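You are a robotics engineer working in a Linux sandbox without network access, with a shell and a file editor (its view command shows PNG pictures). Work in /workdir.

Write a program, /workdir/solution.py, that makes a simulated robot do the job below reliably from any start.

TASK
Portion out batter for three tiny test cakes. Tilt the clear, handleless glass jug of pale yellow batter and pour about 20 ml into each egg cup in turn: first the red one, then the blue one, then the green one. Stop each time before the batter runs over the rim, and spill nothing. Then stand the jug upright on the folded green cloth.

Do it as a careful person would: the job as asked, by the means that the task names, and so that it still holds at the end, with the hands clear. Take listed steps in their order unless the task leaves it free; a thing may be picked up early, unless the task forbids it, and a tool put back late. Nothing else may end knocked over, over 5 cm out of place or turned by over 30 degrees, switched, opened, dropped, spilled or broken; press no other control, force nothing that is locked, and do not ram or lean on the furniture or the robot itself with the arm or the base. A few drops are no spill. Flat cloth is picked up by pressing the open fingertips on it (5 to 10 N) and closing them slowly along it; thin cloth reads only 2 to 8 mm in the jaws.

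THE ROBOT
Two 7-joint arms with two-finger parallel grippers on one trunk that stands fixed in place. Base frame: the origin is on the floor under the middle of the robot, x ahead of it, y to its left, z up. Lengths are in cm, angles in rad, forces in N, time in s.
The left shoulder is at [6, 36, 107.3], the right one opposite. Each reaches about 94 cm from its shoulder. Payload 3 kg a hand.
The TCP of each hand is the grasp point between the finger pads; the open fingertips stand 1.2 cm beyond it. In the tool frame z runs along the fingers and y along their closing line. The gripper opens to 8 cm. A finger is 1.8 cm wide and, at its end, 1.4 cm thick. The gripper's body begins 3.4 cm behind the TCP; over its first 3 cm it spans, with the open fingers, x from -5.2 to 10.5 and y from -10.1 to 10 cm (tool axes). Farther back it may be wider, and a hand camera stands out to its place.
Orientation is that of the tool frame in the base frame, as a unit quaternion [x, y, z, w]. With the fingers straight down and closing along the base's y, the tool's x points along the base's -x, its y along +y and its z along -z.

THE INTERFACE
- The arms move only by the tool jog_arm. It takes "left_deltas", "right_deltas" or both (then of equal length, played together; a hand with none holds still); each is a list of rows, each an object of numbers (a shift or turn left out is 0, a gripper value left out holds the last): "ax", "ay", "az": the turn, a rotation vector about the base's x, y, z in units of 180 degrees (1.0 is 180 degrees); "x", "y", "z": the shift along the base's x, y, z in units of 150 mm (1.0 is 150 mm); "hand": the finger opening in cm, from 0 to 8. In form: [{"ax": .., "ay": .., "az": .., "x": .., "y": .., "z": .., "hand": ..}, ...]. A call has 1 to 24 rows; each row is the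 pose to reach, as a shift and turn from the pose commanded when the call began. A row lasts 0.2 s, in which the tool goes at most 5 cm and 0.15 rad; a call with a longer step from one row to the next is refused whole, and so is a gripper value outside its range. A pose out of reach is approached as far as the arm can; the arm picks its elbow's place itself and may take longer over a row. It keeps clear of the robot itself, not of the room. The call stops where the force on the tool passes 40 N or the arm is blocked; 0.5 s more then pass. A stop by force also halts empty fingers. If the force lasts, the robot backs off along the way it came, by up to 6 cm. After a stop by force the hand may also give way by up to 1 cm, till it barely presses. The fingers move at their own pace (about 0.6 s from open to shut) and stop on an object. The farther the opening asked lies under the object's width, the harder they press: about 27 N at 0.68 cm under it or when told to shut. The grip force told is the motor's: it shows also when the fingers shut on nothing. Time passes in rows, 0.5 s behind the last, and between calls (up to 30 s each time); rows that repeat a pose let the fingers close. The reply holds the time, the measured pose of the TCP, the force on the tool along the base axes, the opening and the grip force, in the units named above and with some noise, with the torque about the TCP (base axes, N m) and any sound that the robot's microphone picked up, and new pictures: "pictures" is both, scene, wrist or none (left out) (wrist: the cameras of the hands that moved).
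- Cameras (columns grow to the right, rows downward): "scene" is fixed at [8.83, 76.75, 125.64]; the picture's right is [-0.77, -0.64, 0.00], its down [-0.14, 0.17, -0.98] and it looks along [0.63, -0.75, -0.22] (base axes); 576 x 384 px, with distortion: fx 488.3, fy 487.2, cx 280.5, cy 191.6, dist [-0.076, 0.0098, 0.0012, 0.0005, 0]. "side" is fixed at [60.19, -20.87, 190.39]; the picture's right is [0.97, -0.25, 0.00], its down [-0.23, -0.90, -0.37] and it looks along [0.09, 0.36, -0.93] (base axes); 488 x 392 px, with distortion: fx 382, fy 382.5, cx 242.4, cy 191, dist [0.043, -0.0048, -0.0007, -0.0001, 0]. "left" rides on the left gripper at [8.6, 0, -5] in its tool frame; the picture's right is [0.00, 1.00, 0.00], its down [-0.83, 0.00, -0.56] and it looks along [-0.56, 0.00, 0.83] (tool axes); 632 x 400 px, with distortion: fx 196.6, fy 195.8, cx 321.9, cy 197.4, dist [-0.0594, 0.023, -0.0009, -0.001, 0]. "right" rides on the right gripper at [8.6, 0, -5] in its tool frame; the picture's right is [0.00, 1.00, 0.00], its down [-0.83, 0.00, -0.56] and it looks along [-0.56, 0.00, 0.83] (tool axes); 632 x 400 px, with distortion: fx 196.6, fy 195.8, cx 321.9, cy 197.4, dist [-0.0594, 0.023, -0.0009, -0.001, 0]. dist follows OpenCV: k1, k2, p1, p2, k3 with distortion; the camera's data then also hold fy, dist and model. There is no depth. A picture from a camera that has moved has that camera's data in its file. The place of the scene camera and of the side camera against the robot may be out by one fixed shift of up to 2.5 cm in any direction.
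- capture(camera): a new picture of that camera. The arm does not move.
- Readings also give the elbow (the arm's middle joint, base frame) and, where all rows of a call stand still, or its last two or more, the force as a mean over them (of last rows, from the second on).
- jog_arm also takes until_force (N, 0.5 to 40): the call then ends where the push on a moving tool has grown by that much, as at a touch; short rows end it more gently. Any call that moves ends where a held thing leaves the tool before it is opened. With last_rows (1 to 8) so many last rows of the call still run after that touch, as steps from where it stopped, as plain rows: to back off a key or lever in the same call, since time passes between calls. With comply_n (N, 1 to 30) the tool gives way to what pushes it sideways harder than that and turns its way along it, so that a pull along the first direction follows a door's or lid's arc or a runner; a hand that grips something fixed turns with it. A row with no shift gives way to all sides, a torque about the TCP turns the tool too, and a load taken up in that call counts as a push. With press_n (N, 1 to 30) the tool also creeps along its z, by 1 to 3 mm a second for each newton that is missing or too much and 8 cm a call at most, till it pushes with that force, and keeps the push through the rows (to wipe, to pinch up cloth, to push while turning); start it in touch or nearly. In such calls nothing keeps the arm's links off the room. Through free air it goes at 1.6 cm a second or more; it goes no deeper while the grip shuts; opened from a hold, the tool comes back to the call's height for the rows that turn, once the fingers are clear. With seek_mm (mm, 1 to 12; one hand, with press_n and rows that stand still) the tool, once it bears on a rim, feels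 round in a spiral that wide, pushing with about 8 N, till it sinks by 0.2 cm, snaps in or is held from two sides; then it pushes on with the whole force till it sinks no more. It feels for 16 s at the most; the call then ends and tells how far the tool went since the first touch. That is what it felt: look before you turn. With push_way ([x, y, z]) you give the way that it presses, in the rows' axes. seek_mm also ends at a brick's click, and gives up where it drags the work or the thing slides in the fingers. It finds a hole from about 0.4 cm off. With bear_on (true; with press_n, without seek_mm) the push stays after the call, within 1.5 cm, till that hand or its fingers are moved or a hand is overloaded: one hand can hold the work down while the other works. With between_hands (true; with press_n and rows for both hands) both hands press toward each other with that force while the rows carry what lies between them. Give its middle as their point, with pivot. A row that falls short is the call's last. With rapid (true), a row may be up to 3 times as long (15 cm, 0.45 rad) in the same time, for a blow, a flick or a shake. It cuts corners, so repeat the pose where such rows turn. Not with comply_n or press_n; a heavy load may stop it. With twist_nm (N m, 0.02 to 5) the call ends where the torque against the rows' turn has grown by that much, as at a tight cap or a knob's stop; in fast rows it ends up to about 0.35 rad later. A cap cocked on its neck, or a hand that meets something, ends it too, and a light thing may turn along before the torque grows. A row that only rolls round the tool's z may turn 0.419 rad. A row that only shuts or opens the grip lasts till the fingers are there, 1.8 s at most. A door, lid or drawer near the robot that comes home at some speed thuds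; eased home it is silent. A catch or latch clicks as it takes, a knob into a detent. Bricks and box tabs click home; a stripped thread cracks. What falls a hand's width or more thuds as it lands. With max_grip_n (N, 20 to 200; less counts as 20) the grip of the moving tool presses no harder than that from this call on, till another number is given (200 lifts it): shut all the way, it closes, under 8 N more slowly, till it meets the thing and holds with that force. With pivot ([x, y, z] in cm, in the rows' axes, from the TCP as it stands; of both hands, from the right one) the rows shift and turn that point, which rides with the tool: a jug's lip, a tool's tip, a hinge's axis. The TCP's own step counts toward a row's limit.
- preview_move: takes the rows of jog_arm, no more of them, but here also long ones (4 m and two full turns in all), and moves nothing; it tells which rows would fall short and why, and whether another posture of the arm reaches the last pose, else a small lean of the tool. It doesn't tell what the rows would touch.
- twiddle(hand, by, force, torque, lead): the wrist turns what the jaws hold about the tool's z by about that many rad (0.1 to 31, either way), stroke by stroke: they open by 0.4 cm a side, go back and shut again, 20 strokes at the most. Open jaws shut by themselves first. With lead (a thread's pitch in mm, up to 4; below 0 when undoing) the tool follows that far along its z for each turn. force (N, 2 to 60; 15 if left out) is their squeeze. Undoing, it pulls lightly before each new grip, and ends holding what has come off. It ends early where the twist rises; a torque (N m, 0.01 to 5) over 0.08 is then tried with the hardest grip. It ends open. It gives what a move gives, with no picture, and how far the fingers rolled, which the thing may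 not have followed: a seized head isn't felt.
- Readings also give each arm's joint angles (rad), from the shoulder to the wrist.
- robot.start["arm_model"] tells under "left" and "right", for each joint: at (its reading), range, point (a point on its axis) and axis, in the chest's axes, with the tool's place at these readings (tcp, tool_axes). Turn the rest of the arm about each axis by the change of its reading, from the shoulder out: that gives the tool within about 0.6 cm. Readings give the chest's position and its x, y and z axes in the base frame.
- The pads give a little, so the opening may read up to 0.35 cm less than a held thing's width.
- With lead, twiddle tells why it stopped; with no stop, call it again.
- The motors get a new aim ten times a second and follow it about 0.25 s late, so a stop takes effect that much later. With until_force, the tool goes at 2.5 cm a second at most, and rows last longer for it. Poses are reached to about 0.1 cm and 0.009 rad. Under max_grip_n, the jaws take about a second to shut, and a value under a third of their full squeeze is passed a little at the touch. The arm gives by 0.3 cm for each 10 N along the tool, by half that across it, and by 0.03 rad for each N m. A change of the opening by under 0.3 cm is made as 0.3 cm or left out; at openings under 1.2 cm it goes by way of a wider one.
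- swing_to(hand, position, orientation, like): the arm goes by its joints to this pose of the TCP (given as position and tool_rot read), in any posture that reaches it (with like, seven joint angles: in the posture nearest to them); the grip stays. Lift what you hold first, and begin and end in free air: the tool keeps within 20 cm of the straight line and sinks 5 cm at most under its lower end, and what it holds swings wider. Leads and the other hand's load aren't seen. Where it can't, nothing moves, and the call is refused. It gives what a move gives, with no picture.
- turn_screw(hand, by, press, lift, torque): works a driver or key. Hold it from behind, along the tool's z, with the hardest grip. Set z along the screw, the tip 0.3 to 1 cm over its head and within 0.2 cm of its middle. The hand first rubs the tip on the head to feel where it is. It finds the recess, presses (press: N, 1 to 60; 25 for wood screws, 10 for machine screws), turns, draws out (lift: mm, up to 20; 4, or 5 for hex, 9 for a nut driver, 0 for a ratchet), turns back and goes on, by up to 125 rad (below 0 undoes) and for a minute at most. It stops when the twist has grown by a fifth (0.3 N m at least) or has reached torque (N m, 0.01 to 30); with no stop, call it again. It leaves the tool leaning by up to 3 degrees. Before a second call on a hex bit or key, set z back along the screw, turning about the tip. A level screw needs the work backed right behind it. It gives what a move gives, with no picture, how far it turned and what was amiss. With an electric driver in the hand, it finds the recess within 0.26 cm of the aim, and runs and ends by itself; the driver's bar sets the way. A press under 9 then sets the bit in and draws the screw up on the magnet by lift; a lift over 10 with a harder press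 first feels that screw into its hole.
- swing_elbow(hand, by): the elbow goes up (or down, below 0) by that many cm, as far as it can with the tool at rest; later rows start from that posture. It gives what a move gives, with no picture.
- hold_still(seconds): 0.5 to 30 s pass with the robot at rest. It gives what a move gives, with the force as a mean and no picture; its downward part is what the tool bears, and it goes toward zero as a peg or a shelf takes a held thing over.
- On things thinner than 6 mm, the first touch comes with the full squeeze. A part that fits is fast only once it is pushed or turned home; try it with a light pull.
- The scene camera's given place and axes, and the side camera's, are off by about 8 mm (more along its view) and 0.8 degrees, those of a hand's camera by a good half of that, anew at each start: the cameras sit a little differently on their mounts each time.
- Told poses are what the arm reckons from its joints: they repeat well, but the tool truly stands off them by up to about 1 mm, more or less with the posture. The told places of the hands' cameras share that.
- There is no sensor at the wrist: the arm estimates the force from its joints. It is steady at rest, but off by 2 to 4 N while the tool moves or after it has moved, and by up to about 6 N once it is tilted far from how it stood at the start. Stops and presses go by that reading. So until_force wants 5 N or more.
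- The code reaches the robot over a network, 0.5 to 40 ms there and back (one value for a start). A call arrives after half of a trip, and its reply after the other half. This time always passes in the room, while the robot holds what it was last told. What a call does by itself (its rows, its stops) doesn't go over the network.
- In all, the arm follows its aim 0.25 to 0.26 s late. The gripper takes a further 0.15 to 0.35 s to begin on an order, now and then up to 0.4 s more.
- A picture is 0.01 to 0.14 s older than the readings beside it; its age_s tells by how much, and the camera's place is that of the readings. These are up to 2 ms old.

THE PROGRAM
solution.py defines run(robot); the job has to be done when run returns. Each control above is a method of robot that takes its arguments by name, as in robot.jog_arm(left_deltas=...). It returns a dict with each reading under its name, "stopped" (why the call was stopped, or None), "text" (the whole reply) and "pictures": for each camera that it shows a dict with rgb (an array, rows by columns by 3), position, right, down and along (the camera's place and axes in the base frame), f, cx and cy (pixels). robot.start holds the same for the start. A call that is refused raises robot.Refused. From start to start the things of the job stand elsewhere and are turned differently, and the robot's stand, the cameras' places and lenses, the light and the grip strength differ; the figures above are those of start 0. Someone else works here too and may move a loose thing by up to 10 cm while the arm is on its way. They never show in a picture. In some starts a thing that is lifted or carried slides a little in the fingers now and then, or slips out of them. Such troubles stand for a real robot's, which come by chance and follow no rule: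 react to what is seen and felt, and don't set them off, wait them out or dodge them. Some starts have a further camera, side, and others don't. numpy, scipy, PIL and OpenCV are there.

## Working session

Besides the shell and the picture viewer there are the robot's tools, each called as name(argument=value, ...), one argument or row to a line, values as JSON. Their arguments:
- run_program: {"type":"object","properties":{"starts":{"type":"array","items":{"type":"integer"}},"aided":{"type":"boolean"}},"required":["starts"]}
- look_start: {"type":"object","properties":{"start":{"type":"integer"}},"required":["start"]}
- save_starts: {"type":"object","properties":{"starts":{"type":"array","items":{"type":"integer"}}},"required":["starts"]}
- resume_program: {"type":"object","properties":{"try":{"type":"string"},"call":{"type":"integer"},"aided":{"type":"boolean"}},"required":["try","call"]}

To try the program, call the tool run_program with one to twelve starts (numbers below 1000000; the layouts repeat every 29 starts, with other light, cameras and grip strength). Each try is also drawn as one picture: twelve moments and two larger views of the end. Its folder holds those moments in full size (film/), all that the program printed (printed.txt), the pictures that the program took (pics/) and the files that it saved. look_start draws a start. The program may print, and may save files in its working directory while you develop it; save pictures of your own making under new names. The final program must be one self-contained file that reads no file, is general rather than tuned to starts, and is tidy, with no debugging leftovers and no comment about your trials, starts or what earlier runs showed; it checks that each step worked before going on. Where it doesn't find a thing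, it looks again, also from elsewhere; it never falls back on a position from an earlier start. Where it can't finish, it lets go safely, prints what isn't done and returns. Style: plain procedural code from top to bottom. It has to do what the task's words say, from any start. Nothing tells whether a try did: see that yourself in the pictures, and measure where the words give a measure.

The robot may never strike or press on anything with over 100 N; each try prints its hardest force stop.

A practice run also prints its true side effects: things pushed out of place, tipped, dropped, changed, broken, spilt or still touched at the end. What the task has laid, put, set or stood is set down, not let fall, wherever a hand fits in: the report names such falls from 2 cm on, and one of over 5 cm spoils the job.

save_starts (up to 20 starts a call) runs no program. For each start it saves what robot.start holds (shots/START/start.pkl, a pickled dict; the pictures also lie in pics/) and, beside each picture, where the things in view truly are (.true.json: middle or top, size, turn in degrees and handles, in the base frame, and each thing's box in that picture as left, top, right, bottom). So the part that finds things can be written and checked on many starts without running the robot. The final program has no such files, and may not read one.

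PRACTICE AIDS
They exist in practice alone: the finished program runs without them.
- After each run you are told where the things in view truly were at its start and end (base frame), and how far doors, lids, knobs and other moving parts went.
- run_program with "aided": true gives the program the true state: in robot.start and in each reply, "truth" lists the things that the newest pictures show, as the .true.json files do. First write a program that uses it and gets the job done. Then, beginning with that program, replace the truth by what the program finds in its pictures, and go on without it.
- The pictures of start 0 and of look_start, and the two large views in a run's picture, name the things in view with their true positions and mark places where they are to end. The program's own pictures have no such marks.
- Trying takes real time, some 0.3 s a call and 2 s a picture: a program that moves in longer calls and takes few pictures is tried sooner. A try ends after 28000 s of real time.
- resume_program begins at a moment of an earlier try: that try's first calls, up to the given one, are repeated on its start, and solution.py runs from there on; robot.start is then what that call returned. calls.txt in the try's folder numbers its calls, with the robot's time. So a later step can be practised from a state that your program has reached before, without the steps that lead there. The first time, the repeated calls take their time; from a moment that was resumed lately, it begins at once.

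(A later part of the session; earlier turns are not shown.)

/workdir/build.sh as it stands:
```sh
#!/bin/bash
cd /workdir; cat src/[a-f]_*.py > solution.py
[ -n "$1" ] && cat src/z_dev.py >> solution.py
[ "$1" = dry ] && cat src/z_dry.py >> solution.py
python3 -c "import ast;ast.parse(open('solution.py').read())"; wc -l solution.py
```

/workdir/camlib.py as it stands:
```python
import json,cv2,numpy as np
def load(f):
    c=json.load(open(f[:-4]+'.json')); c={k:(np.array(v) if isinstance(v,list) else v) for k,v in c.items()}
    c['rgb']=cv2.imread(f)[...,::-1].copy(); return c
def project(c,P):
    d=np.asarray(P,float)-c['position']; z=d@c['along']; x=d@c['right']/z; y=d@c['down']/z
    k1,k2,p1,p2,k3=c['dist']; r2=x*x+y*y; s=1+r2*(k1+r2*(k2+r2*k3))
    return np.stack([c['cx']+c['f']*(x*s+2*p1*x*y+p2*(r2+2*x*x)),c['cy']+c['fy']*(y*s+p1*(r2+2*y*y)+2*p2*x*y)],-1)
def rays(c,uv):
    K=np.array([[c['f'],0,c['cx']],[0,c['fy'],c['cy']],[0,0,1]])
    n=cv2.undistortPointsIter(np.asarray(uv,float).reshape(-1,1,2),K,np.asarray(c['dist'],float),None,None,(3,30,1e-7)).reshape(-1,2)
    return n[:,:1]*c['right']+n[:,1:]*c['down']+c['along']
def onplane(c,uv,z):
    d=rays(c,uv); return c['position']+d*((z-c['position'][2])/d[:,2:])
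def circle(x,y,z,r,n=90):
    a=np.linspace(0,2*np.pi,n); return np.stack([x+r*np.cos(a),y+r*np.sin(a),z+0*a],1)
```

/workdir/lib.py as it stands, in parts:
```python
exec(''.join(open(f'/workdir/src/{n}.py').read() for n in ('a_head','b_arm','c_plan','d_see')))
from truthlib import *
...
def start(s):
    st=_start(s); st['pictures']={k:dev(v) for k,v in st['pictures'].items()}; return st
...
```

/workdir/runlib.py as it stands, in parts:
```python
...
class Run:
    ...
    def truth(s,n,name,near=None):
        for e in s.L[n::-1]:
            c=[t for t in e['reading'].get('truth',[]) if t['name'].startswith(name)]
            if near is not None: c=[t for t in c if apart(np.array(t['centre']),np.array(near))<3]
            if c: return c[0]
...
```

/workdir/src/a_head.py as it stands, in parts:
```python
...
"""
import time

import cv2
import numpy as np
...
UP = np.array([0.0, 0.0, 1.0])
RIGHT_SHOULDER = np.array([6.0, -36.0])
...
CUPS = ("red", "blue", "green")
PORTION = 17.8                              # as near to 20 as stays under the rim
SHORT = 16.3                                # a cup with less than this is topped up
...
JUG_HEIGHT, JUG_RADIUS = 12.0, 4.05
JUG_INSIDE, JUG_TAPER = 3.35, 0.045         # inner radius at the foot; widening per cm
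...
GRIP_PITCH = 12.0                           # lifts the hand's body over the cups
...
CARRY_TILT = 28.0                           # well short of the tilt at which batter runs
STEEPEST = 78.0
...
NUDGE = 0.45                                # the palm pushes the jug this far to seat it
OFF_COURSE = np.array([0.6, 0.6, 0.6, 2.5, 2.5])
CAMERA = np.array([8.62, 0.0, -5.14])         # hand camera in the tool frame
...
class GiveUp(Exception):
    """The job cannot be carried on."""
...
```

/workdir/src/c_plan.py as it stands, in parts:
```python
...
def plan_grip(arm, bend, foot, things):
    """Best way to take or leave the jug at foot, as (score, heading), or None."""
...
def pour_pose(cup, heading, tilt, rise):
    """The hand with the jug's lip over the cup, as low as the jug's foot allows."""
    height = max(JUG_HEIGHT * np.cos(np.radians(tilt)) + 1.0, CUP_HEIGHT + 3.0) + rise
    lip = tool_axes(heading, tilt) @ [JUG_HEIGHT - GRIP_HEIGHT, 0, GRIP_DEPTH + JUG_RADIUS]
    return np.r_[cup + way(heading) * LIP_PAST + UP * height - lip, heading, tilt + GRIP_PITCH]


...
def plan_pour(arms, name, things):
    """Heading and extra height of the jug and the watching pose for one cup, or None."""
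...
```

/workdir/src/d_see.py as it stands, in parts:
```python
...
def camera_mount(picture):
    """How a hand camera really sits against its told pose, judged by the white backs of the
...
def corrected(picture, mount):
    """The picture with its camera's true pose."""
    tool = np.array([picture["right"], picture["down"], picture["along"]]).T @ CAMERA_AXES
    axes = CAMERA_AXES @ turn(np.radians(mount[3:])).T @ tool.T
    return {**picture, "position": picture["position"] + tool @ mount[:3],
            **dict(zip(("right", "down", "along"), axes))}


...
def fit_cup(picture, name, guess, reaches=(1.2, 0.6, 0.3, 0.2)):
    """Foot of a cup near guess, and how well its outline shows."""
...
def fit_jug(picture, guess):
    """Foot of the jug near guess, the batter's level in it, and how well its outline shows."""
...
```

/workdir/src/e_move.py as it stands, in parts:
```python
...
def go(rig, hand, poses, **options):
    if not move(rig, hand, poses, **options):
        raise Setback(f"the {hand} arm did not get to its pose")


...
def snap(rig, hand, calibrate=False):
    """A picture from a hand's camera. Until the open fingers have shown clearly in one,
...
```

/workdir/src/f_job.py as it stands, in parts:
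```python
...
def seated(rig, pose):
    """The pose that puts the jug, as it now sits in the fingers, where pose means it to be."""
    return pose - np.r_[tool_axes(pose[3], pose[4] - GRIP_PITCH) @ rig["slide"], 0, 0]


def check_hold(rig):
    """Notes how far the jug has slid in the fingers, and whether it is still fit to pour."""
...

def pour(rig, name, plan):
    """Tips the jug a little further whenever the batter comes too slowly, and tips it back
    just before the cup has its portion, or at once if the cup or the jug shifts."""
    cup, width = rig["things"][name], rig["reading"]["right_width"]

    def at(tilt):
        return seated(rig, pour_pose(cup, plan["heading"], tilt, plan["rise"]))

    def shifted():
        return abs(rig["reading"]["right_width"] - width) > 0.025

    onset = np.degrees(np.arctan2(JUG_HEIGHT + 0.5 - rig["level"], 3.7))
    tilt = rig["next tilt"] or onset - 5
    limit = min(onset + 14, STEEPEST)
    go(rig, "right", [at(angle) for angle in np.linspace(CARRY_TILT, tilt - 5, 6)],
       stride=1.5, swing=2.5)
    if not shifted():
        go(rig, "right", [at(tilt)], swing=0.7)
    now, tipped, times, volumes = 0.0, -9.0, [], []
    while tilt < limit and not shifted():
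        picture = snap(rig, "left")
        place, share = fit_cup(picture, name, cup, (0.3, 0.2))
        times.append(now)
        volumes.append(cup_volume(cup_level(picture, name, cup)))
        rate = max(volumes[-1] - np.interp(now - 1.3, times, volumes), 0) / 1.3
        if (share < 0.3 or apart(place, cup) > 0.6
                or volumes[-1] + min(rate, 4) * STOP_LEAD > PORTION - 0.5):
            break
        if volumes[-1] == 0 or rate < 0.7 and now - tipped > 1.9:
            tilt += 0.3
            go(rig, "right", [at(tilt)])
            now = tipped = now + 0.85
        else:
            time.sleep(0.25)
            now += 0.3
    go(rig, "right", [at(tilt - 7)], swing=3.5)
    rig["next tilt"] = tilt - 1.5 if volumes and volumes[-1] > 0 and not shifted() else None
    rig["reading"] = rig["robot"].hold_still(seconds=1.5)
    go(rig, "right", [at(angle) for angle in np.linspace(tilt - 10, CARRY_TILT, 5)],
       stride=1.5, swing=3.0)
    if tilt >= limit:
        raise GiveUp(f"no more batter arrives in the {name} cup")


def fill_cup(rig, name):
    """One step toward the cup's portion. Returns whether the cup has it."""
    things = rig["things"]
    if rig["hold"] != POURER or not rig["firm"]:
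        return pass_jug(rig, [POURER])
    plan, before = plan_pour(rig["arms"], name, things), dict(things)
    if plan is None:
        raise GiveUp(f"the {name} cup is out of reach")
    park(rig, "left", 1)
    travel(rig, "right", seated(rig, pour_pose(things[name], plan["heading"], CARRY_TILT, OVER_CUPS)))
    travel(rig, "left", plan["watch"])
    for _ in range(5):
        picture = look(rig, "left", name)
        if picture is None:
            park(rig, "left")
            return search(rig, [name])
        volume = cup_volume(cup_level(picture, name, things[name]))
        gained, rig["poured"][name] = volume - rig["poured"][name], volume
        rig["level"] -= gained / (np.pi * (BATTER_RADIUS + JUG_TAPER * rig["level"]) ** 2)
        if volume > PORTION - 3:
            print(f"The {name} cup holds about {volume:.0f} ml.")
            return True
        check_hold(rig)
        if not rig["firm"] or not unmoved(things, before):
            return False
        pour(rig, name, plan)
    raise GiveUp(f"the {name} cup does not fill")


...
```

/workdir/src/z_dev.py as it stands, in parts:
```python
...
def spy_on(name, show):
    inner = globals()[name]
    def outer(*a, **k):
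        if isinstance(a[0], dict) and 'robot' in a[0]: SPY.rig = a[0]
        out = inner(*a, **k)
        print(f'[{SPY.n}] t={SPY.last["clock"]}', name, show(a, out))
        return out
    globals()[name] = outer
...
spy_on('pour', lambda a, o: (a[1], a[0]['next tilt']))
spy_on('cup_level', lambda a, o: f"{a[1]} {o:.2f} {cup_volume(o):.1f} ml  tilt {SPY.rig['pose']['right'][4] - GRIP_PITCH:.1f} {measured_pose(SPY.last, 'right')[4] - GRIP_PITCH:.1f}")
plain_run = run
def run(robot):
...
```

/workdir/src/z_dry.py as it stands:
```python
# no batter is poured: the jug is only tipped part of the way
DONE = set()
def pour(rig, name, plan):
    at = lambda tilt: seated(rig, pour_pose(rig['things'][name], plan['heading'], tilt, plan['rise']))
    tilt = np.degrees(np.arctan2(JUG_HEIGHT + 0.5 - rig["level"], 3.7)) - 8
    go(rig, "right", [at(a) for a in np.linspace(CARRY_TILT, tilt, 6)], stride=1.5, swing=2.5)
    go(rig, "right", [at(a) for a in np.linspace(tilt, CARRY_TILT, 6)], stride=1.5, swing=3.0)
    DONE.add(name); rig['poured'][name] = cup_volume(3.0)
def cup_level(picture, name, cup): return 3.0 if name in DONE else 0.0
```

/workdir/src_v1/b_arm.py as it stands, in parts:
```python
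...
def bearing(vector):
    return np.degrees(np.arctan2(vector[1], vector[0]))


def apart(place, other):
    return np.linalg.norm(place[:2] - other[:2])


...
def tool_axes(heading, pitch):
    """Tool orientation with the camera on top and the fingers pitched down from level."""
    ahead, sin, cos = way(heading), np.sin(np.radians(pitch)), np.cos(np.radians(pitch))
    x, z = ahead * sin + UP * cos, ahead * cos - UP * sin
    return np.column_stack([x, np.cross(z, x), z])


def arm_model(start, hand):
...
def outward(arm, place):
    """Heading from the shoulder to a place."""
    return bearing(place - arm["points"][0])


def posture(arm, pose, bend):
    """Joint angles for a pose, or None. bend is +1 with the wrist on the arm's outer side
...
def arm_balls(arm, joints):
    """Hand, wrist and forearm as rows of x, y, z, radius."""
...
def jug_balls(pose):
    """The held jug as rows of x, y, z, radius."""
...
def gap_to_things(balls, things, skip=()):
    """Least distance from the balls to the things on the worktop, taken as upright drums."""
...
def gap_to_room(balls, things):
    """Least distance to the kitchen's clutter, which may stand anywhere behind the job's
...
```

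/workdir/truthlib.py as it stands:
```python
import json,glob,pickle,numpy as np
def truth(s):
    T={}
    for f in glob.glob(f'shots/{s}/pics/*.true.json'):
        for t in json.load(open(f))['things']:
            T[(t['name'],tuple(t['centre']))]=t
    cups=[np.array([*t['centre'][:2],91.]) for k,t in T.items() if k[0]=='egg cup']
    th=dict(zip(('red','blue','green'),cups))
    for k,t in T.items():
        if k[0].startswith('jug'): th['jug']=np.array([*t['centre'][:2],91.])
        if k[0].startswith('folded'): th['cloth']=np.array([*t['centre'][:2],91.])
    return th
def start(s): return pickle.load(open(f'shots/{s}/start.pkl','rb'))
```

```bash
cd /workdir && python3 - <<'E'
def sub(f,a,b,cnt=1):
    s=open(f).read(); assert a in s,(f,a); open(f,'w').write(s.replace(a,b,cnt))
f='src/f_job.py'
s=open(f).read()
a=s.index('def pour(rig'); b=s.index('def fill_cup')
s=s[:a]+'''def pour(rig, name, plan):
    """Tips the jug a little further whenever the batter comes too slowly, and tips it back
    just before the cup has its portion, or at once if the cup or the jug shifts."""
    robot, cup, width = rig["robot"], rig["things"][name], rig["reading"]["right_width"]

    def at(tilt):
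        return seated(rig, pour_pose(cup, plan["heading"], tilt, plan["rise"]))

    def slid():
        return abs(rig["reading"]["right_width"] - width) > 0.045

    onset = np.degrees(np.arctan2(JUG_HEIGHT + 0.5 - rig["level"], 3.7))
    tilt, limit = rig["next tilt"] or onset - 5, min(onset + 13, STEEPEST)
    go(rig, "right", [at(angle) for angle in np.linspace(CARRY_TILT, tilt - 5, 6)],
       stride=1.5, swing=2.5)
    if not slid():
        go(rig, "right", [at(tilt)], swing=0.7)
    tipped, times, volumes = 0.0, [], []
    while tilt < limit and not slid():
        picture, now = snap(rig, "left"), rig["reading"]["clock"]
        place, share = fit_cup(picture, name, cup, (0.3, 0.2))
        volume = cup_volume(picture, name, cup)
        times.append(now)
        volumes.append(volume)
        rate = max(volume - np.interp(now - 1.5, times, volumes), 0) / 1.5
        if share < 0.3 or apart(place, cup) > 0.6 or volume + AFTER_FLOW + rate > PORTION:
            break
        slow, patience, step = (0.9, 1.8, 0.3) if volume < PORTION - 6 else (0.4, 2.4, 0.2)
        if volume == 0 or rate < slow and now - tipped > patience:
            tilt, tipped = tilt + step, now
            go(rig, "right", [at(tilt)])
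        else:
            rig["reading"] = robot.hold_still(seconds=0.5)
    go(rig, "right", [at(tilt - 7)], swing=3.5)
    rig["next tilt"] = tilt - 1.2 if volumes and volumes[-1] > 0 and not slid() else None
    rig["reading"] = robot.hold_still(seconds=1.5)
    go(rig, "right", [at(angle) for angle in np.linspace(tilt - 10, CARRY_TILT, 5)],
       stride=1.5, swing=3.0)
    if tilt >= limit:
        raise GiveUp(f"no more batter arrives in the {name} cup")


'''+s[b:]
open(f,'w').write(s)
sub(f,'volume = cup_volume(cup_level(picture, name, things[name]))','volume = cup_volume(picture, name, things[name])')
sub(f,'BATTER_RADIUS + JUG_TAPER * rig["level"]','JUG_INSIDE + JUG_TAPER * rig["level"]')
sub(f,'if volume > PORTION - 3:','if volume > SHORT:')
sub('src/a_head.py','OFF_COURSE =','AFTER_FLOW = 0.6                            # what still drips once the jug is tipped back\nOFF_COURSE =')
sub('src/a_head.py','import time\n\n','')
sub('lib.py',"exec(''.join(","import time\nexec(''.join(")
f='src/z_dev.py'
s=open(f).read()
a=s.index("spy_on('cup_level'"); b=s.index('plain_run = run')
s=s[:a]+'''spy_on('cup_volume', lambda a, o: f"{a[1]} {o:.1f} tilt {SPY.rig['pose']['right'][4] - GRIP_PITCH:.1f} w {SPY.last['right_width']}")
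plain_fill = fill_cup
def fill_cup(rig, name):
    done = plain_fill(rig, name)
    if done and MEASURE:
        rig['reading'] = rig['robot'].hold_still(seconds=4); check_hold(rig)
    return done
MEASURE = True
'''+s[b:]
open(f,'w').write(s)
open('src/z_dry.py','w').write('''# no batter is poured: the jug is only tipped part of the way
DONE = set(); MEASURE = False
def pour(rig, name, plan):
    at = lambda tilt: seated(rig, pour_pose(rig['things'][name], plan['heading'], tilt, plan['rise']))
    tilt = np.degrees(np.arctan2(JUG_HEIGHT + 0.5 - rig["level"], 3.7)) - 8
    go(rig, "right", [at(a) for a in np.linspace(CARRY_TILT, tilt, 6)], stride=1.5, swing=2.5)
    go(rig, "right", [at(a) for a in np.linspace(tilt, CARRY_TILT, 6)], stride=1.5, swing=3.0)
    DONE.add(name); rig['poured'][name] = 17.5
def cup_volume(picture, name, cup): return 17.5 if name in DONE else 0.0
''')
E
grep -n "BATTER_RADIUS\|cup_level\|STOP_LEAD\|time\." src/[a-f]*.py; cat study.py
```

```text
from lib import *
for s in range(29):
    st=start(s); th=truth(s); arms={h:arm_model(st,h) for h in ('left','right')}
    t0=time.time()
    def f(h,p):
        o=[]
        for b in (1,-1):
            g=plan_grip(arms[h],b,p,th)
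            if g: o.append(f'{b:+d}:{g[1]:.0f}({g[0]:.1f})')
        return ' '.join(o)
    cl=th['cloth']+UP*1.7
    print(s,'R grip',f('right',th['jug']),'| L grip',f('left',th['jug']),'| R cloth',f('right',cl),'| L cloth',f('left',cl))
    tk=[('left',b) for b in (1,-1) if plan_grip(arms['left'],b,cl,th)]
    for b in (1,-1):
        o=[]
        for n in CUPS:
            p=plan_pour(arms,b,n,th)
            if p:
                cam=p['watch'][:3]+tool_axes(*p['watch'][3:])@CAMERA-th[n]
                o.append(f"{n} c{p['cost']:.0f} h{p['heading']:.0f} r{p['rise']} d{np.hypot(*cam[:2]):.0f} f{bearing(cam)-p['heading']:.0f}")
            else: o.append(n+' NONE')
        t1=time.time()
        print('    ',b,' | '.join(o),f'{time.time()-t0:.1f}s spot',plan_spot(arms,('right',b),tk,th),f'{time.time()-t1:.1f}s')
for h in arms:
    for b in (1,-1): print(h,b,posture(arms[h],park_pose(arms[h],b),b))
```

```bash
cd /workdir && cat > study.py <<'E'
from lib import *
from multiprocessing import Pool
def one(s):
    st=start(s); th=truth(s); arms={h:arm_model(st,h) for h in ('left','right')}
    def f(h,p):
        return ' '.join(f'{b:+d}:{g[1]:.0f}({g[0]:.1f})' for b in (1,-1) for g in [plan_grip(arms[h],b,p,th)] if g)
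    cl=th['cloth']+UP*1.7; t0=time.process_time()
    out=f"{s} Rg {f('right',th['jug'])} | Rc {f('right',cl)} | Lc {f('left',cl)} || "
    for n in CUPS:
        p=plan_pour(arms,n,th)
        if p:
            cam=p['watch'][:3]+tool_axes(*p['watch'][3:])@CAMERA-th[n]
            out+=f"{n[0]} c{p['cost']:.0f} h{p['heading']:.0f} r{p['rise']} d{np.hypot(*cam[:2]):.0f} f{bearing(cam)-p['heading']:.0f}; "
        else: out+=n+' NONE; '
    return out+f'{time.process_time()-t0:.1f}s'
if __name__=='__main__':
    with Pool(4) as P: print('\n'.join(P.map(one,range(40))))
E
nproc; time python3 study.py; ./build.sh dry
```

```text
2
0 Rg +1:100(1.6) -1:-2(3.0) | Rc  | Lc -1:43(3.0) || r c15 h93 r0.0 d13 f27; blue NONE; g c15 h79 r0.0 d13 f26; 3.0s
1 Rg +1:85(0.4) -1:-27(2.8) | Rc  | Lc -1:45(3.0) || r c16 h82 r0.0 d13 f23; b c15 h71 r0.0 d13 f34; g c17 h64 r0.0 d16 f41; 1.8s
2 Rg +1:66(2.8) -1:-11(0.7) | Rc  | Lc -1:50(3.0) || r c15 h106 r0.0 d13 f29; b c15 h82 r0.0 d13 f38; g c15 h73 r0.0 d13 f32; 1.7s
3 Rg -1:-33(2.5) | Rc +1:84(3.0) -1:7(2.9) | Lc -1:33(3.0) || r c15 h92 r0.0 d13 f28; b c16 h83 r0.0 d13 f22; g c15 h74 r0.0 d13 f31; 1.8s
4 Rg +1:95(2.2) | Rc  | Lc -1:41(3.0) || r c16 h101 r0.0 d13 f19; b c14 h76 r0.0 d13 f44; g c14 h68 r0.0 d13 f37; 2.1s
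5 Rg +1:107(0.1) -1:-15(2.9) | Rc +1:83(3.0) -1:6(2.9) | Lc -1:32(3.0) || r c36 h89 r3.0 d13 f31; b c14 h81 r0.0 d13 f39; g c18 h78 r0.0 d16 f27; 1.8s
6 Rg +1:61(2.7) -1:-6(3.0) | Rc  | Lc -1:41(3.0) || r c16 h80 r0.0 d13 f25; b c14 h75 r0.0 d13 f45; g c17 h65 r0.0 d16 f40; 2.0s
7 Rg +1:56(0.4) -1:-11(3.0) | Rc  | Lc -1:43(3.0) || r c15 h85 r0.0 d13 f35; b c17 h78 r0.0 d16 f42; g c15 h77 r0.0 d13 f28; 1.6s
8 Rg +1:96(0.6) -1:-6(3.0) | Rc +1:92(3.0) -1:10(3.0) | Lc +1:-27(0.7) -1:40(3.0) || r c18 h88 r0.0 d13 f17; b c15 h73 r0.0 d13 f32; g c18 h71 r0.0 d16 f34; 1.4s
9 Rg +1:78(1.2) -1:-4(3.0) | Rc  | Lc -1:46(3.0) || r c15 h88 r0.0 d13 f32; blue NONE; g c17 h69 r0.0 d16 f36; 3.1s
10 Rg +1:68(1.9) -1:-4(3.0) | Rc  | Lc +1:-25(0.8) -1:42(3.0) || r c35 h86 r3.0 d13 f34; b c41 h87 r3.0 d16 f18; g c17 h69 r0.0 d16 f36; 1.6s
11 Rg +1:108(2.5) -1:1(3.0) | Rc  | Lc -1:34(3.0) || r c43 h89 r4.5 d13 f31; b c14 h79 r0.0 d13 f41; g c15 h77 r0.0 d13 f28; 1.9s
12 Rg +1:82(2.7) -1:-40(0.1) | Rc +1:107(2.1) -1:5(3.0) | Lc +1:-35(2.7) -1:32(3.0) || r c15 h103 r0.0 d13 f32; b c14 h77 r0.0 d13 f43; g c15 h78 r0.0 d13 f27; 1.6s
13 Rg +1:99(2.5) -1:-8(3.0) | Rc  | Lc -1:33(3.0) || r c19 h85 r0.0 d13 f35; b c16 h75 r0.0 d16 f45; g c18 h74 r0.0 d16 f31; 1.9s
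14 Rg +1:72(3.0) -1:-45(0.1) | Rc  | Lc -1:43(3.0) || r c15 h103 r0.0 d13 f32; b c14 h78 r0.0 d13 f42; g c15 h73 r0.0 d13 f32; 1.8s
15 Rg +1:105(0.2) -1:-17(2.8) | Rc +1:73(2.8) -1:6(2.8) | Lc -1:33(3.0) || r c15 h93 r0.0 d13 f27; b c46 h77 r4.5 d16 f43; g c18 h70 r0.0 d16 f35; 1.8s
16 Rg +1:73(0.7) -1:-29(2.6) | Rc  | Lc -1:50(3.0) || r c15 h94 r0.0 d13 f26; b c15 h77 r0.0 d13 f28; g c18 h76 r0.0 d13 f-1; 1.7s
17 Rg +1:80(0.5) -1:-17(2.9) | Rc +1:87(3.0) -1:5(3.0) | Lc +1:-35(2.3) -1:32(3.0) || r c16 h88 r0.0 d13 f32; b c15 h74 r0.0 d13 f31; g c18 h73 r0.0 d16 f32; 1.6s
18 Rg +1:94(0.5) -1:-3(3.0) | Rc +1:66(2.9) | Lc -1:13(2.8) || r c16 h96 r0.0 d13 f24; b c14 h79 r0.0 d13 f41; g c18 h76 r0.0 d13 f-1; 1.8s
19 Rg +1:88(0.6) -1:-9(3.0) | Rc  | Lc -1:36(3.0) || r c15 h87 r0.0 d13 f33; b c15 h75 r0.0 d13 f30; g c18 h72 r0.0 d16 f33; 1.9s
20 Rg +1:113(2.4) -1:1(3.0) | Rc  | Lc -1:46(3.0) || r c28 h91 r1.5 d13 f29; blue NONE; g c18 h79 r0.0 d16 f26; 3.0s
21 Rg +1:75(0.7) -1:-42(2.4) | Rc  | Lc -1:29(3.0) || r c15 h92 r0.0 d13 f28; b c13 h73 r0.0 d13 f47; g c14 h70 r0.0 d13 f35; 2.0s
22 Rg +1:97(1.4) -1:-10(3.0) | Rc +1:83(3.0) -1:1(3.0) | Lc +1:-43(2.7) -1:24(3.0) || r c45 h83 r4.5 d13 f22; b c14 h77 r0.0 d13 f43; g c15 h75 r0.0 d13 f30; 1.8s
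23 Rg +1:75(0.6) -1:-2(3.0) | Rc  | Lc +1:-28(2.6) -1:39(3.0) || r c15 h93 r0.0 d13 f27; b c15 h78 r0.0 d13 f27; g c15 h73 r0.0 d13 f32; 2.1s
24 Rg +1:106(-0.1) -1:-6(3.0) | Rc  | Lc +1:-23(0.5) -1:44(3.0) || r c21 h126 r0.0 d13 f-6; b c16 h82 r0.0 d13 f23; g c19 h82 r0.0 d16 f23; 1.4s
25 Rg -1:-11(2.9) | Rc  | Lc +1:-36(2.8) -1:41(3.0) || r c15 h93 r0.0 d13 f27; b c15 h77 r0.0 d13 f28; g c18 h75 r0.0 d16 f30; 1.9s
26 Rg +1:93(1.4) -1:-4(3.0) | Rc  | Lc +1:-24(0.5) -1:43(3.0) || r c20 h126 r0.0 d13 f-6; b c14 h80 r0.0 d13 f40; g c18 h79 r0.0 d16 f26; 1.5s
27 Rg +1:95(0.4) -1:-2(3.0) | Rc  | Lc +1:-17(1.8) -1:50(3.0) || r c16 h95 r0.0 d13 f25; b c14 h80 r0.0 d13 f40; g c18 h75 r0.0 d13 f-0; 1.7s
28 Rg +1:75(1.0) -1:-17(0.6) | Rc +1:67(2.7) -1:10(2.8) | Lc -1:29(3.0) || r c16 h97 r0.0 d13 f23; b c15 h78 r0.0 d13 f27; g c18 h79 r0.0 d16 f26; 1.4s
29 Rg +1:100(1.6) -1:-2(3.0) | Rc  | Lc -1:43(3.0) || r c15 h93 r0.0 d13 f27; blue NONE; g c15 h79 r0.0 d13 f26; 3.1s
30 Rg +1:85(0.4) -1:-27(2.8) | Rc  | Lc -1:45(3.0) || r c16 h82 r0.0 d13 f23; b c15 h71 r0.0 d13 f34; g c17 h64 r0.0 d16 f41; 1.9s
31 Rg +1:66(2.8) -1:-11(0.7) | Rc  | Lc -1:50(3.0) || r c15 h106 r0.0 d13 f29; b c15 h82 r0.0 d13 f38; g c15 h73 r0.0 d13 f32; 1.8s
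32 Rg -1:-33(2.5) | Rc +1:84(3.0) -1:7(2.9) | Lc -1:33(3.0) || r c15 h92 r0.0 d13 f28; b c16 h83 r0.0 d13 f22; g c15 h74 r0.0 d13 f31; 1.8s
33 Rg +1:95(2.2) | Rc  | Lc -1:41(3.0) || r c16 h101 r0.0 d13 f19; b c14 h76 r0.0 d13 f44; g c14 h68 r0.0 d13 f37; 2.1s
34 Rg +1:107(0.1) -1:-15(2.9) | Rc +1:83(3.0) -1:6(2.9) | Lc -1:32(3.0) || r c36 h89 r3.0 d13 f31; b c14 h81 r0.0 d13 f39; g c18 h78 r0.0 d16 f27; 2.0s
35 Rg +1:61(2.7) -1:-6(3.0) | Rc  | Lc -1:41(3.0) || r c16 h80 r0.0 d13 f25; b c14 h75 r0.0 d13 f45; g c17 h65 r0.0 d16 f40; 2.0s
36 Rg +1:56(0.4) -1:-11(3.0) | Rc  | Lc -1:43(3.0) || r c15 h85 r0.0 d13 f35; b c17 h78 r0.0 d16 f42; g c15 h77 r0.0 d13 f28; 1.6s
37 Rg +1:96(0.6) -1:-6(3.0) | Rc +1:92(3.0) -1:10(3.0) | Lc +1:-27(0.7) -1:40(3.0) || r c18 h88 r0.0 d13 f17; b c15 h73 r0.0 d13 f32; g c18 h71 r0.0 d16 f34; 1.6s
38 Rg +1:78(1.2) -1:-4(3.0) | Rc  | Lc -1:46(3.0) || r c15 h88 r0.0 d13 f32; blue NONE; g c17 h69 r0.0 d16 f36; 2.8s
39 Rg +1:68(1.9) -1:-4(3.0) | Rc  | Lc +1:-25(0.8) -1:42(3.0) || r c35 h86 r3.0 d13 f34; b c41 h87 r3.0 d16 f18; g c17 h69 r0.0 d16 f36; 1.7s
1073 solution.py
real	0m41.134s
user	1m18.678s
sys	0m0.367s
```

```bash
cd /workdir && cat > t16.py <<'E'
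from lib import *
for s,name in ((0,'blue'),(9,'blue'),(20,'blue'),(5,'red'),(10,'red'),(10,'blue'),(11,'red'),(15,'blue'),(22,'red')):
    st=start(s); th=truth(s); arm=arm_model(st,'right'); cup=th[name]
    print(s,name,{k:v[:2].tolist() for k,v in th.items() if k in CUPS},round(apart(cup,RIGHT_SHOULDER)))
    o=[]
    for slant in range(17,115,6):
        h=outward(arm,cup)+slant
        poses=[pour_pose(cup,h,t,r) for t,r in ((28,6),(40,0),(50,0),(60,0),(70,0),(78,0))]
        g=[gap_to_things(jug_balls(p),th,('jug',name)) for p in poses]
        J=[posture(arm,p,1) for p in poses]
        b=[arm_balls(arm,j) for j in J if j is not None]
        o.append(f"{h:.0f}: jug {min(g):.1f}@{np.argmin(g)} ik {''.join('-' if j is None else 'o' for j in J)}"+(f" room {gap_to_room(np.vstack(b),th):.0f} arm {gap_to_things(np.vstack(b),th,('jug',)):.1f}" if b else ''))
    print('   '+' | '.join(o))
E
python3 t16.py
```

```text
0 blue {'red': [68.1, -2.8], 'blue': [83.4, -10.3], 'green': [64.7, -21.2]} 82
   35: jug 6.7@2 ik ------ | 41: jug 6.7@2 ik ------ | 47: jug 6.9@3 ik oo---- room 9 arm 6.4 | 53: jug 7.2@3 ik oo---- room 8 arm 6.4 | 59: jug 7.8@3 ik ooo--- room 6 arm 6.4 | 65: jug 8.5@3 ik ooo--- room 5 arm 6.3 | 71: jug 9.3@3 ik oooo-- room 3 arm 6.3 | 77: jug 10.3@3 ik ooooo- room 2 arm 6.3 | 83: jug 11.4@3 ik ooooo- room 1 arm 6.3 | 89: jug 12.5@2 ik ooooo- room -0 arm 6.3 | 95: jug 12.8@5 ik -oo--- room -1 arm 6.3 | 101: jug 13.0@5 ik ------ | 107: jug 13.3@5 ik ------ | 113: jug 13.6@5 ik ------ | 119: jug 13.8@5 ik ------ | 125: jug 14.0@5 ik ------ | 131: jug 14.1@5 ik ------
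9 blue {'red': [72.4, -8.0], 'blue': [86.3, -20.0], 'green': [72.4, -31.0]} 82
   28: jug 3.2@2 ik ------ | 34: jug 3.2@2 ik ------ | 40: jug 3.2@1 ik oo---- room 10 arm 5.3 | 46: jug 3.1@2 ik oo---- room 9 arm 5.2 | 52: jug 3.1@2 ik ooo--- room 8 arm 5.3 | 58: jug 3.4@2 ik ooo--- room 7 arm 5.7 | 64: jug 3.8@3 ik oooo-- room 5 arm 6.2 | 70: jug 4.5@3 ik ooooo- room 3 arm 6.3 | 76: jug 5.4@3 ik ooooo- room 2 arm 6.3 | 82: jug 6.4@3 ik oooo-- room 1 arm 6.3 | 88: jug 7.5@2 ik -o---- room 0 arm 6.3 | 94: jug 8.6@1 ik ------ | 100: jug 9.5@1 ik ------ | 106: jug 10.5@1 ik ------ | 112: jug 11.3@1 ik ------ | 118: jug 11.9@3 ik ------ | 124: jug 12.4@3 ik ------
20 blue {'red': [64.1, -8.1], 'blue': [83.9, -12.0], 'green': [70.4, -20.3]} 82
   34: jug 1.7@1 ik ------ | 40: jug 1.6@1 ik ------ | 46: jug 1.5@3 ik oo---- room 9 arm 4.9 | 52: jug 1.6@3 ik oo---- room 8 arm 5.1 | 58: jug 2.1@3 ik ooo--- room 7 arm 5.3 | 64: jug 3.0@3 ik ooo--- room 5 arm 5.1 | 70: jug 4.0@3 ik oooo-- room 3 arm 5.0 | 76: jug 5.1@2 ik ooooo- room 2 arm 5.1 | 82: jug 6.2@1 ik ooooo- room 1 arm 5.4 | 88: jug 7.2@1 ik ooooo- room -0 arm 5.8 | 94: jug 8.0@1 ik -oo--- room -1 arm 6.3 | 100: jug 9.0@1 ik ------ | 106: jug 9.7@3 ik ------ | 112: jug 10.2@3 ik ------ | 118: jug 10.8@3 ik ------ | 124: jug 10.9@3 ik ------ | 130: jug 11.1@3 ik ------
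5 red {'red': [65.4, -9.9], 'blue': [83.2, -14.0], 'green': [70.0, -21.4]} 65
   41: jug 6.3@1 ik ------ | 47: jug 5.7@1 ik ------ | 53: jug 4.9@1 ik o----- room 26 arm 9.4 | 59: jug 4.0@1 ik ooo--- room 24 arm 3.5 | 65: jug 3.1@1 ik ooo--- room 23 arm 3.3 | 71: jug 2.1@1 ik oooo-- room 21 arm 3.2 | 77: jug 1.1@1 ik oooo-- room 20 arm 3.2 | 83: jug -0.0@2 ik ooooo- room 19 arm 3.3 | 89: jug -0.6@3 ik oooooo room 18 arm 3.5 | 95: jug -0.6@1 ik oooooo room 16 arm 3.8 | 101: jug -0.6@3 ik oooooo room 15 arm 4.2 | 107: jug -0.6@4 ik oooooo room 14 arm 4.7 | 113: jug -0.6@4 ik oooooo room 12 arm 4.8 | 119: jug -0.6@3 ik oooooo room 11 arm 4.6 | 125: jug -0.6@3 ik oooooo room 10 arm 4.1 | 131: jug -0.6@1 ik oooooo room 8 arm 3.7 | 137: jug -0.4@2 ik oooooo room 6 arm 3.5
10 red {'red': [65.9, -13.0], 'blue': [70.2, -25.1], 'green': [64.2, -32.4]} 64
   38: jug 6.7@1 ik ------ | 44: jug 6.1@1 ik ------ | 50: jug 5.3@1 ik o----- room 14 arm 9.5 | 56: jug 4.4@1 ik ooo--- room 12 arm 3.7 | 62: jug 3.5@1 ik ooo--- room 11 arm 3.5 | 68: jug 2.5@1 ik oooo-- room 9 arm 3.3 | 74: jug 1.4@2 ik oooo-- room 8 arm 3.3 | 80: jug 0.3@2 ik ooooo- room 6 arm 3.5 | 86: jug -0.4@2 ik oooooo room 5 arm 3.7 | 92: jug -0.6@3 ik oooooo room 4 arm 4.0 | 98: jug -0.6@3 ik oooooo room 3 arm 4.4 | 104: jug -0.3@4 ik oooooo room 2 arm 4.8 | 110: jug -0.3@4 ik oooooo room 0 arm 4.8 | 116: jug -0.3@4 ik oooooo room -1 arm 4.8 | 122: jug -0.6@3 ik oooooo room -2 arm 4.3 | 128: jug -0.6@3 ik oooooo room -4 arm 3.9 | 134: jug -0.4@2 ik oooooo room -6 arm 3.7
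10 blue {'red': [65.9, -13.0], 'blue': [70.2, -25.1], 'green': [64.2, -32.4]} 65
   27: jug -0.6@1 ik ------ | 33: jug -0.6@1 ik ------ | 39: jug -0.6@1 ik o----- room 11 arm 9.2 | 45: jug -0.6@1 ik ooo--- room 10 arm 3.5 | 51: jug -0.6@1 ik ooo--- room 9 arm 4.0 | 57: jug -0.6@1 ik oooo-- room 7 arm 3.5 | 63: jug -0.6@1 ik oooo-- room 6 arm 3.2 | 69: jug -0.6@1 ik ooooo- room 4 arm 3.0 | 75: jug -0.6@1 ik oooooo room 2 arm 3.0 | 81: jug -0.6@1 ik oooooo room 1 arm 3.0 | 87: jug -0.1@1 ik oooooo room 1 arm 3.0 | 93: jug 0.6@1 ik oooooo room -0 arm 3.0 | 99: jug 1.4@1 ik oooooo room -2 arm 3.0 | 105: jug 2.2@1 ik oooooo room -3 arm 3.0 | 111: jug 2.9@1 ik oooooo room -4 arm 3.2 | 117: jug 3.5@1 ik oooooo room -6 arm 3.5 | 123: jug 4.1@3 ik oooooo room -7 arm 4.0
11 red {'red': [58.8, -12.8], 'blue': [75.8, -19.1], 'green': [62.0, -24.2]} 58
   41: jug 5.2@1 ik ------ | 47: jug 4.5@1 ik ------ | 53: jug 3.6@1 ik o----- room 26 arm 9.2 | 59: jug 2.7@1 ik ooo--- room 24 arm 3.1 | 65: jug 1.8@1 ik ooo--- room 23 arm 3.1 | 71: jug 0.7@1 ik oooo-- room 21 arm 3.0 | 77: jug -0.3@2 ik ooooo- room 19 arm 3.1 | 83: jug -0.6@1 ik ooooo- room 18 arm 3.3 | 89: jug -0.6@1 ik oooooo room 17 arm 3.5 | 95: jug -0.6@1 ik oooooo room 16 arm 3.9 | 101: jug -0.6@3 ik oooooo room 15 arm 4.5 | 107: jug -0.6@3 ik oooooo room 14 arm 4.8 | 113: jug -0.6@3 ik oooooo room 12 arm 4.3 | 119: jug -0.6@1 ik oooooo room 11 arm 3.8 | 125: jug -0.6@1 ik oooooo room 10 arm 3.5 | 131: jug -0.6@1 ik oooooo room 8 arm 3.3 | 137: jug 0.1@1 ik oooooo room 6 arm 3.1
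15 blue {'red': [64.2, -5.5], 'blue': [75.9, -21.0], 'green': [71.7, -29.8]} 71
   29: jug -0.1@2 ik ------ | 35: jug -0.6@1 ik ------ | 41: jug -0.6@1 ik oo---- room 10 arm 3.2 | 47: jug -0.6@1 ik ooo--- room 9 arm 3.1 | 53: jug -0.6@1 ik ooo--- room 8 arm 3.3 | 59: jug -0.6@1 ik oooo-- room 6 arm 3.6 | 65: jug -0.6@2 ik oooo-- room 4 arm 4.0 | 71: jug -0.6@1 ik ooooo- room 3 arm 3.5 | 77: jug -0.6@1 ik oooooo room 1 arm 3.2 | 83: jug -0.6@1 ik oooooo room 0 arm 3.0 | 89: jug -0.6@1 ik oooooo room -0 arm 3.0 | 95: jug -0.6@1 ik oooooo room -1 arm 3.0 | 101: jug 0.1@2 ik oooooo room -3 arm 3.0 | 107: jug 0.9@1 ik oooooo room -4 arm 3.0 | 113: jug 1.7@1 ik -ooooo room -5 arm 3.0 | 119: jug 2.5@1 ik --oooo room -5 arm 3.0 | 125: jug 3.2@1 ik ---ooo room -5 arm 3.2
22 red {'red': [63.9, -17.7], 'blue': [79.0, -20.8], 'green': [64.5, -25.6]} 61
   35: jug 2.1@1 ik ------ | 41: jug 1.5@1 ik ------ | 47: jug 0.7@1 ik o-o--- room 24 arm 3.0 | 53: jug -0.1@1 ik ooo--- room 23 arm 3.0 | 59: jug -0.4@1 ik ooo--- room 22 arm 3.0 | 65: jug -0.6@1 ik oooo-- room 20 arm 3.0 | 71: jug -0.6@1 ik oooo-- room 18 arm 3.0 | 77: jug -0.6@1 ik ooooo- room 17 arm 3.0 | 83: jug -0.6@1 ik oooooo room 16 arm 3.1 | 89: jug -0.6@1 ik oooooo room 15 arm 3.3 | 95: jug -0.6@1 ik oooooo room 14 arm 3.7 | 101: jug -0.6@1 ik oooooo room 13 arm 3.3 | 107: jug -0.6@1 ik oooooo room 11 arm 3.1 | 113: jug -0.6@1 ik oooooo room 10 arm 3.0 | 119: jug -0.6@1 ik oooooo room 9 arm 3.0 | 125: jug -0.6@1 ik oooooo room 7 arm 3.0 | 131: jug -0.4@1 ik oooooo room 5 arm 3.0
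```

```bash
cd /workdir && cat > t17.py <<'E'
from lib import *
st=start(0); arm=arm_model(st,'right'); print(arm['range'])
for s,name in ((0,'blue'),(9,'blue'),(20,'blue'),(11,'red')):
    st=start(s); th=truth(s); arm=arm_model(st,'right'); cup=th[name]
    for slant in range(47,72,6):
        h=outward(arm,cup)+slant
        print(s,slant,*[posture(arm,pour_pose(cup,h,t,0),1) for t in (28,66,72,75)])
L=[]
for s in range(40):
    st=start(s); th=truth(s); p=st['pictures']['left']; sh,q=camera_mount(p); p=corrected(p,sh*(q>.7))
    f=fit_jug(p,th['jug']); L.append((s,round(f[1],1),round(f[2],1)))
print([(a,float(b),float(c)) for a,b,c in L])
E
python3 t17.py
```

```text
[[-2.86 -1.73 -2.86  0.1  -2.86 -0.58 -3.65]
 [ 2.86  1.73  2.86  3.04  2.86  3.12  2.08]]
0 47 [ 0.2   0.61 -0.05  1.55  1.16  0.8   1.38] None None None
0 53 [ 0.17  0.66 -0.05  1.46  1.11  0.92  1.36] None None None
0 59 [ 0.14  0.73 -0.05  1.34  1.05  1.04  1.34] [ 0.24  0.81 -0.07  1.06  0.26  1.2   1.9 ] [ 0.27  0.86 -0.09  0.93  0.17  1.31  1.97] None
0 65 [ 0.12  0.8  -0.05  1.21  1.    1.16  1.33] [ 0.23  0.87 -0.06  0.95  0.25  1.27  1.81] [ 0.26  0.93 -0.07  0.81  0.16  1.37  1.87] [ 0.27  0.97 -0.08  0.72  0.12  1.44  1.89]
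0 71 [ 0.09  0.9  -0.04  1.03  0.95  1.29  1.33] [ 0.21  0.96 -0.04  0.78  0.25  1.36  1.72] None None
9 47 [ 0.08  0.62 -0.06  1.53  1.16  0.8   1.39] None None None
9 53 [ 0.05  0.67 -0.05  1.44  1.1   0.92  1.37] None None None
9 59 [ 0.02  0.74 -0.05  1.33  1.05  1.04  1.35] [ 0.12  0.82 -0.07  1.03  0.26  1.21  1.91] [ 0.15  0.88 -0.09  0.89  0.17  1.33  1.97] None
9 65 [-0.01  0.82 -0.05  1.19  1.    1.16  1.34] [ 0.1   0.89 -0.06  0.9   0.25  1.29  1.81] [ 0.13  0.96 -0.07  0.76  0.16  1.39  1.87] None
9 71 [-0.03  0.92 -0.04  1.    0.95  1.3   1.34] [ 0.08  0.99 -0.04  0.73  0.25  1.39  1.73] None None
20 47 [ 0.18  0.61 -0.05  1.55  1.16  0.8   1.38] None None None
20 53 [ 0.15  0.66 -0.05  1.46  1.11  0.92  1.36] None None None
20 59 [ 0.12  0.72 -0.05  1.35  1.05  1.04  1.34] [ 0.22  0.8  -0.07  1.06  0.26  1.2   1.9 ] [ 0.25  0.86 -0.09  0.93  0.17  1.31  1.97] None
20 65 [ 0.09  0.8  -0.05  1.21  1.    1.16  1.33] [ 0.2   0.86 -0.06  0.95  0.25  1.27  1.81] [ 0.23  0.92 -0.07  0.82  0.16  1.37  1.87] [ 0.25  0.97 -0.08  0.73  0.12  1.43  1.89]
20 71 [ 0.07  0.9  -0.04  1.03  0.95  1.29  1.33] [ 0.19  0.95 -0.04  0.79  0.25  1.36  1.72] None None
11 47 [ 0.23 -0.01 -0.04  2.41  1.34  0.75  1.03] None None None
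11 53 [ 0.19  0.03 -0.05  2.36  1.25  0.85  1.02] [ 0.35  0.01 -0.08  2.27  0.26  0.78  1.89] None None
11 59 [ 0.16  0.07 -0.05  2.29  1.17  0.95  0.99] [ 0.33  0.04 -0.07  2.23  0.27  0.81  1.78] [ 0.37  0.04 -0.09  2.19  0.13  0.87  1.9 ] [ 0.39  0.05 -0.09  2.17  0.07  0.91  1.96]
11 65 [ 0.14  0.12 -0.05  2.22  1.09  1.04  0.97] [ 0.32  0.06 -0.07  2.19  0.28  0.85  1.67] [ 0.36  0.06 -0.08  2.16  0.14  0.89  1.79] [ 0.38  0.07 -0.09  2.14  0.07  0.92  1.85]
11 71 [ 0.13  0.18 -0.05  2.14  1.02  1.13  0.94] [ 0.31  0.09 -0.06  2.15  0.28  0.89  1.56] [ 0.35  0.09 -0.07  2.13  0.14  0.91  1.68] [ 0.37  0.09 -0.08  2.11  0.07  0.93  1.74]
[(0, 8.0, 1.0), (1, 7.9, 1.0), (2, 7.0, 1.0), (3, 5.7, 1.0), (4, 7.1, 1.0), (5, 7.3, 1.0), (6, 6.6, 1.0), (7, 7.1, 1.0), (8, 6.2, 1.0), (9, 7.1, 1.0), (10, 6.5, 1.0), (11, 6.0, 1.0), (12, 6.3, 1.0), (13, 5.9, 1.0), (14, 6.4, 1.0), (15, 7.3, 1.0), (16, 6.9, 1.0), (17, 6.9, 1.0), (18, 5.8, 1.0), (19, 5.9, 0.9), (20, 6.0, 1.0), (21, 6.4, 1.0), (22, 7.3, 1.0), (23, 7.0, 1.0), (24, 6.0, 1.0), (25, 6.6, 1.0), (26, 3.7, 0.9), (27, 6.5, 1.0), (28, 5.7, 1.0), (29, 6.3, 1.0), (30, 7.6, 1.0), (31, 7.5, 1.0), (32, 7.1, 1.0), (33, 6.6, 1.0), (34, 6.2, 1.0), (35, 6.8, 1.0), (36, 7.1, 1.0), (37, 6.2, 1.0), (38, 3.4, 1.0), (39, 7.7, 0.9)]
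```

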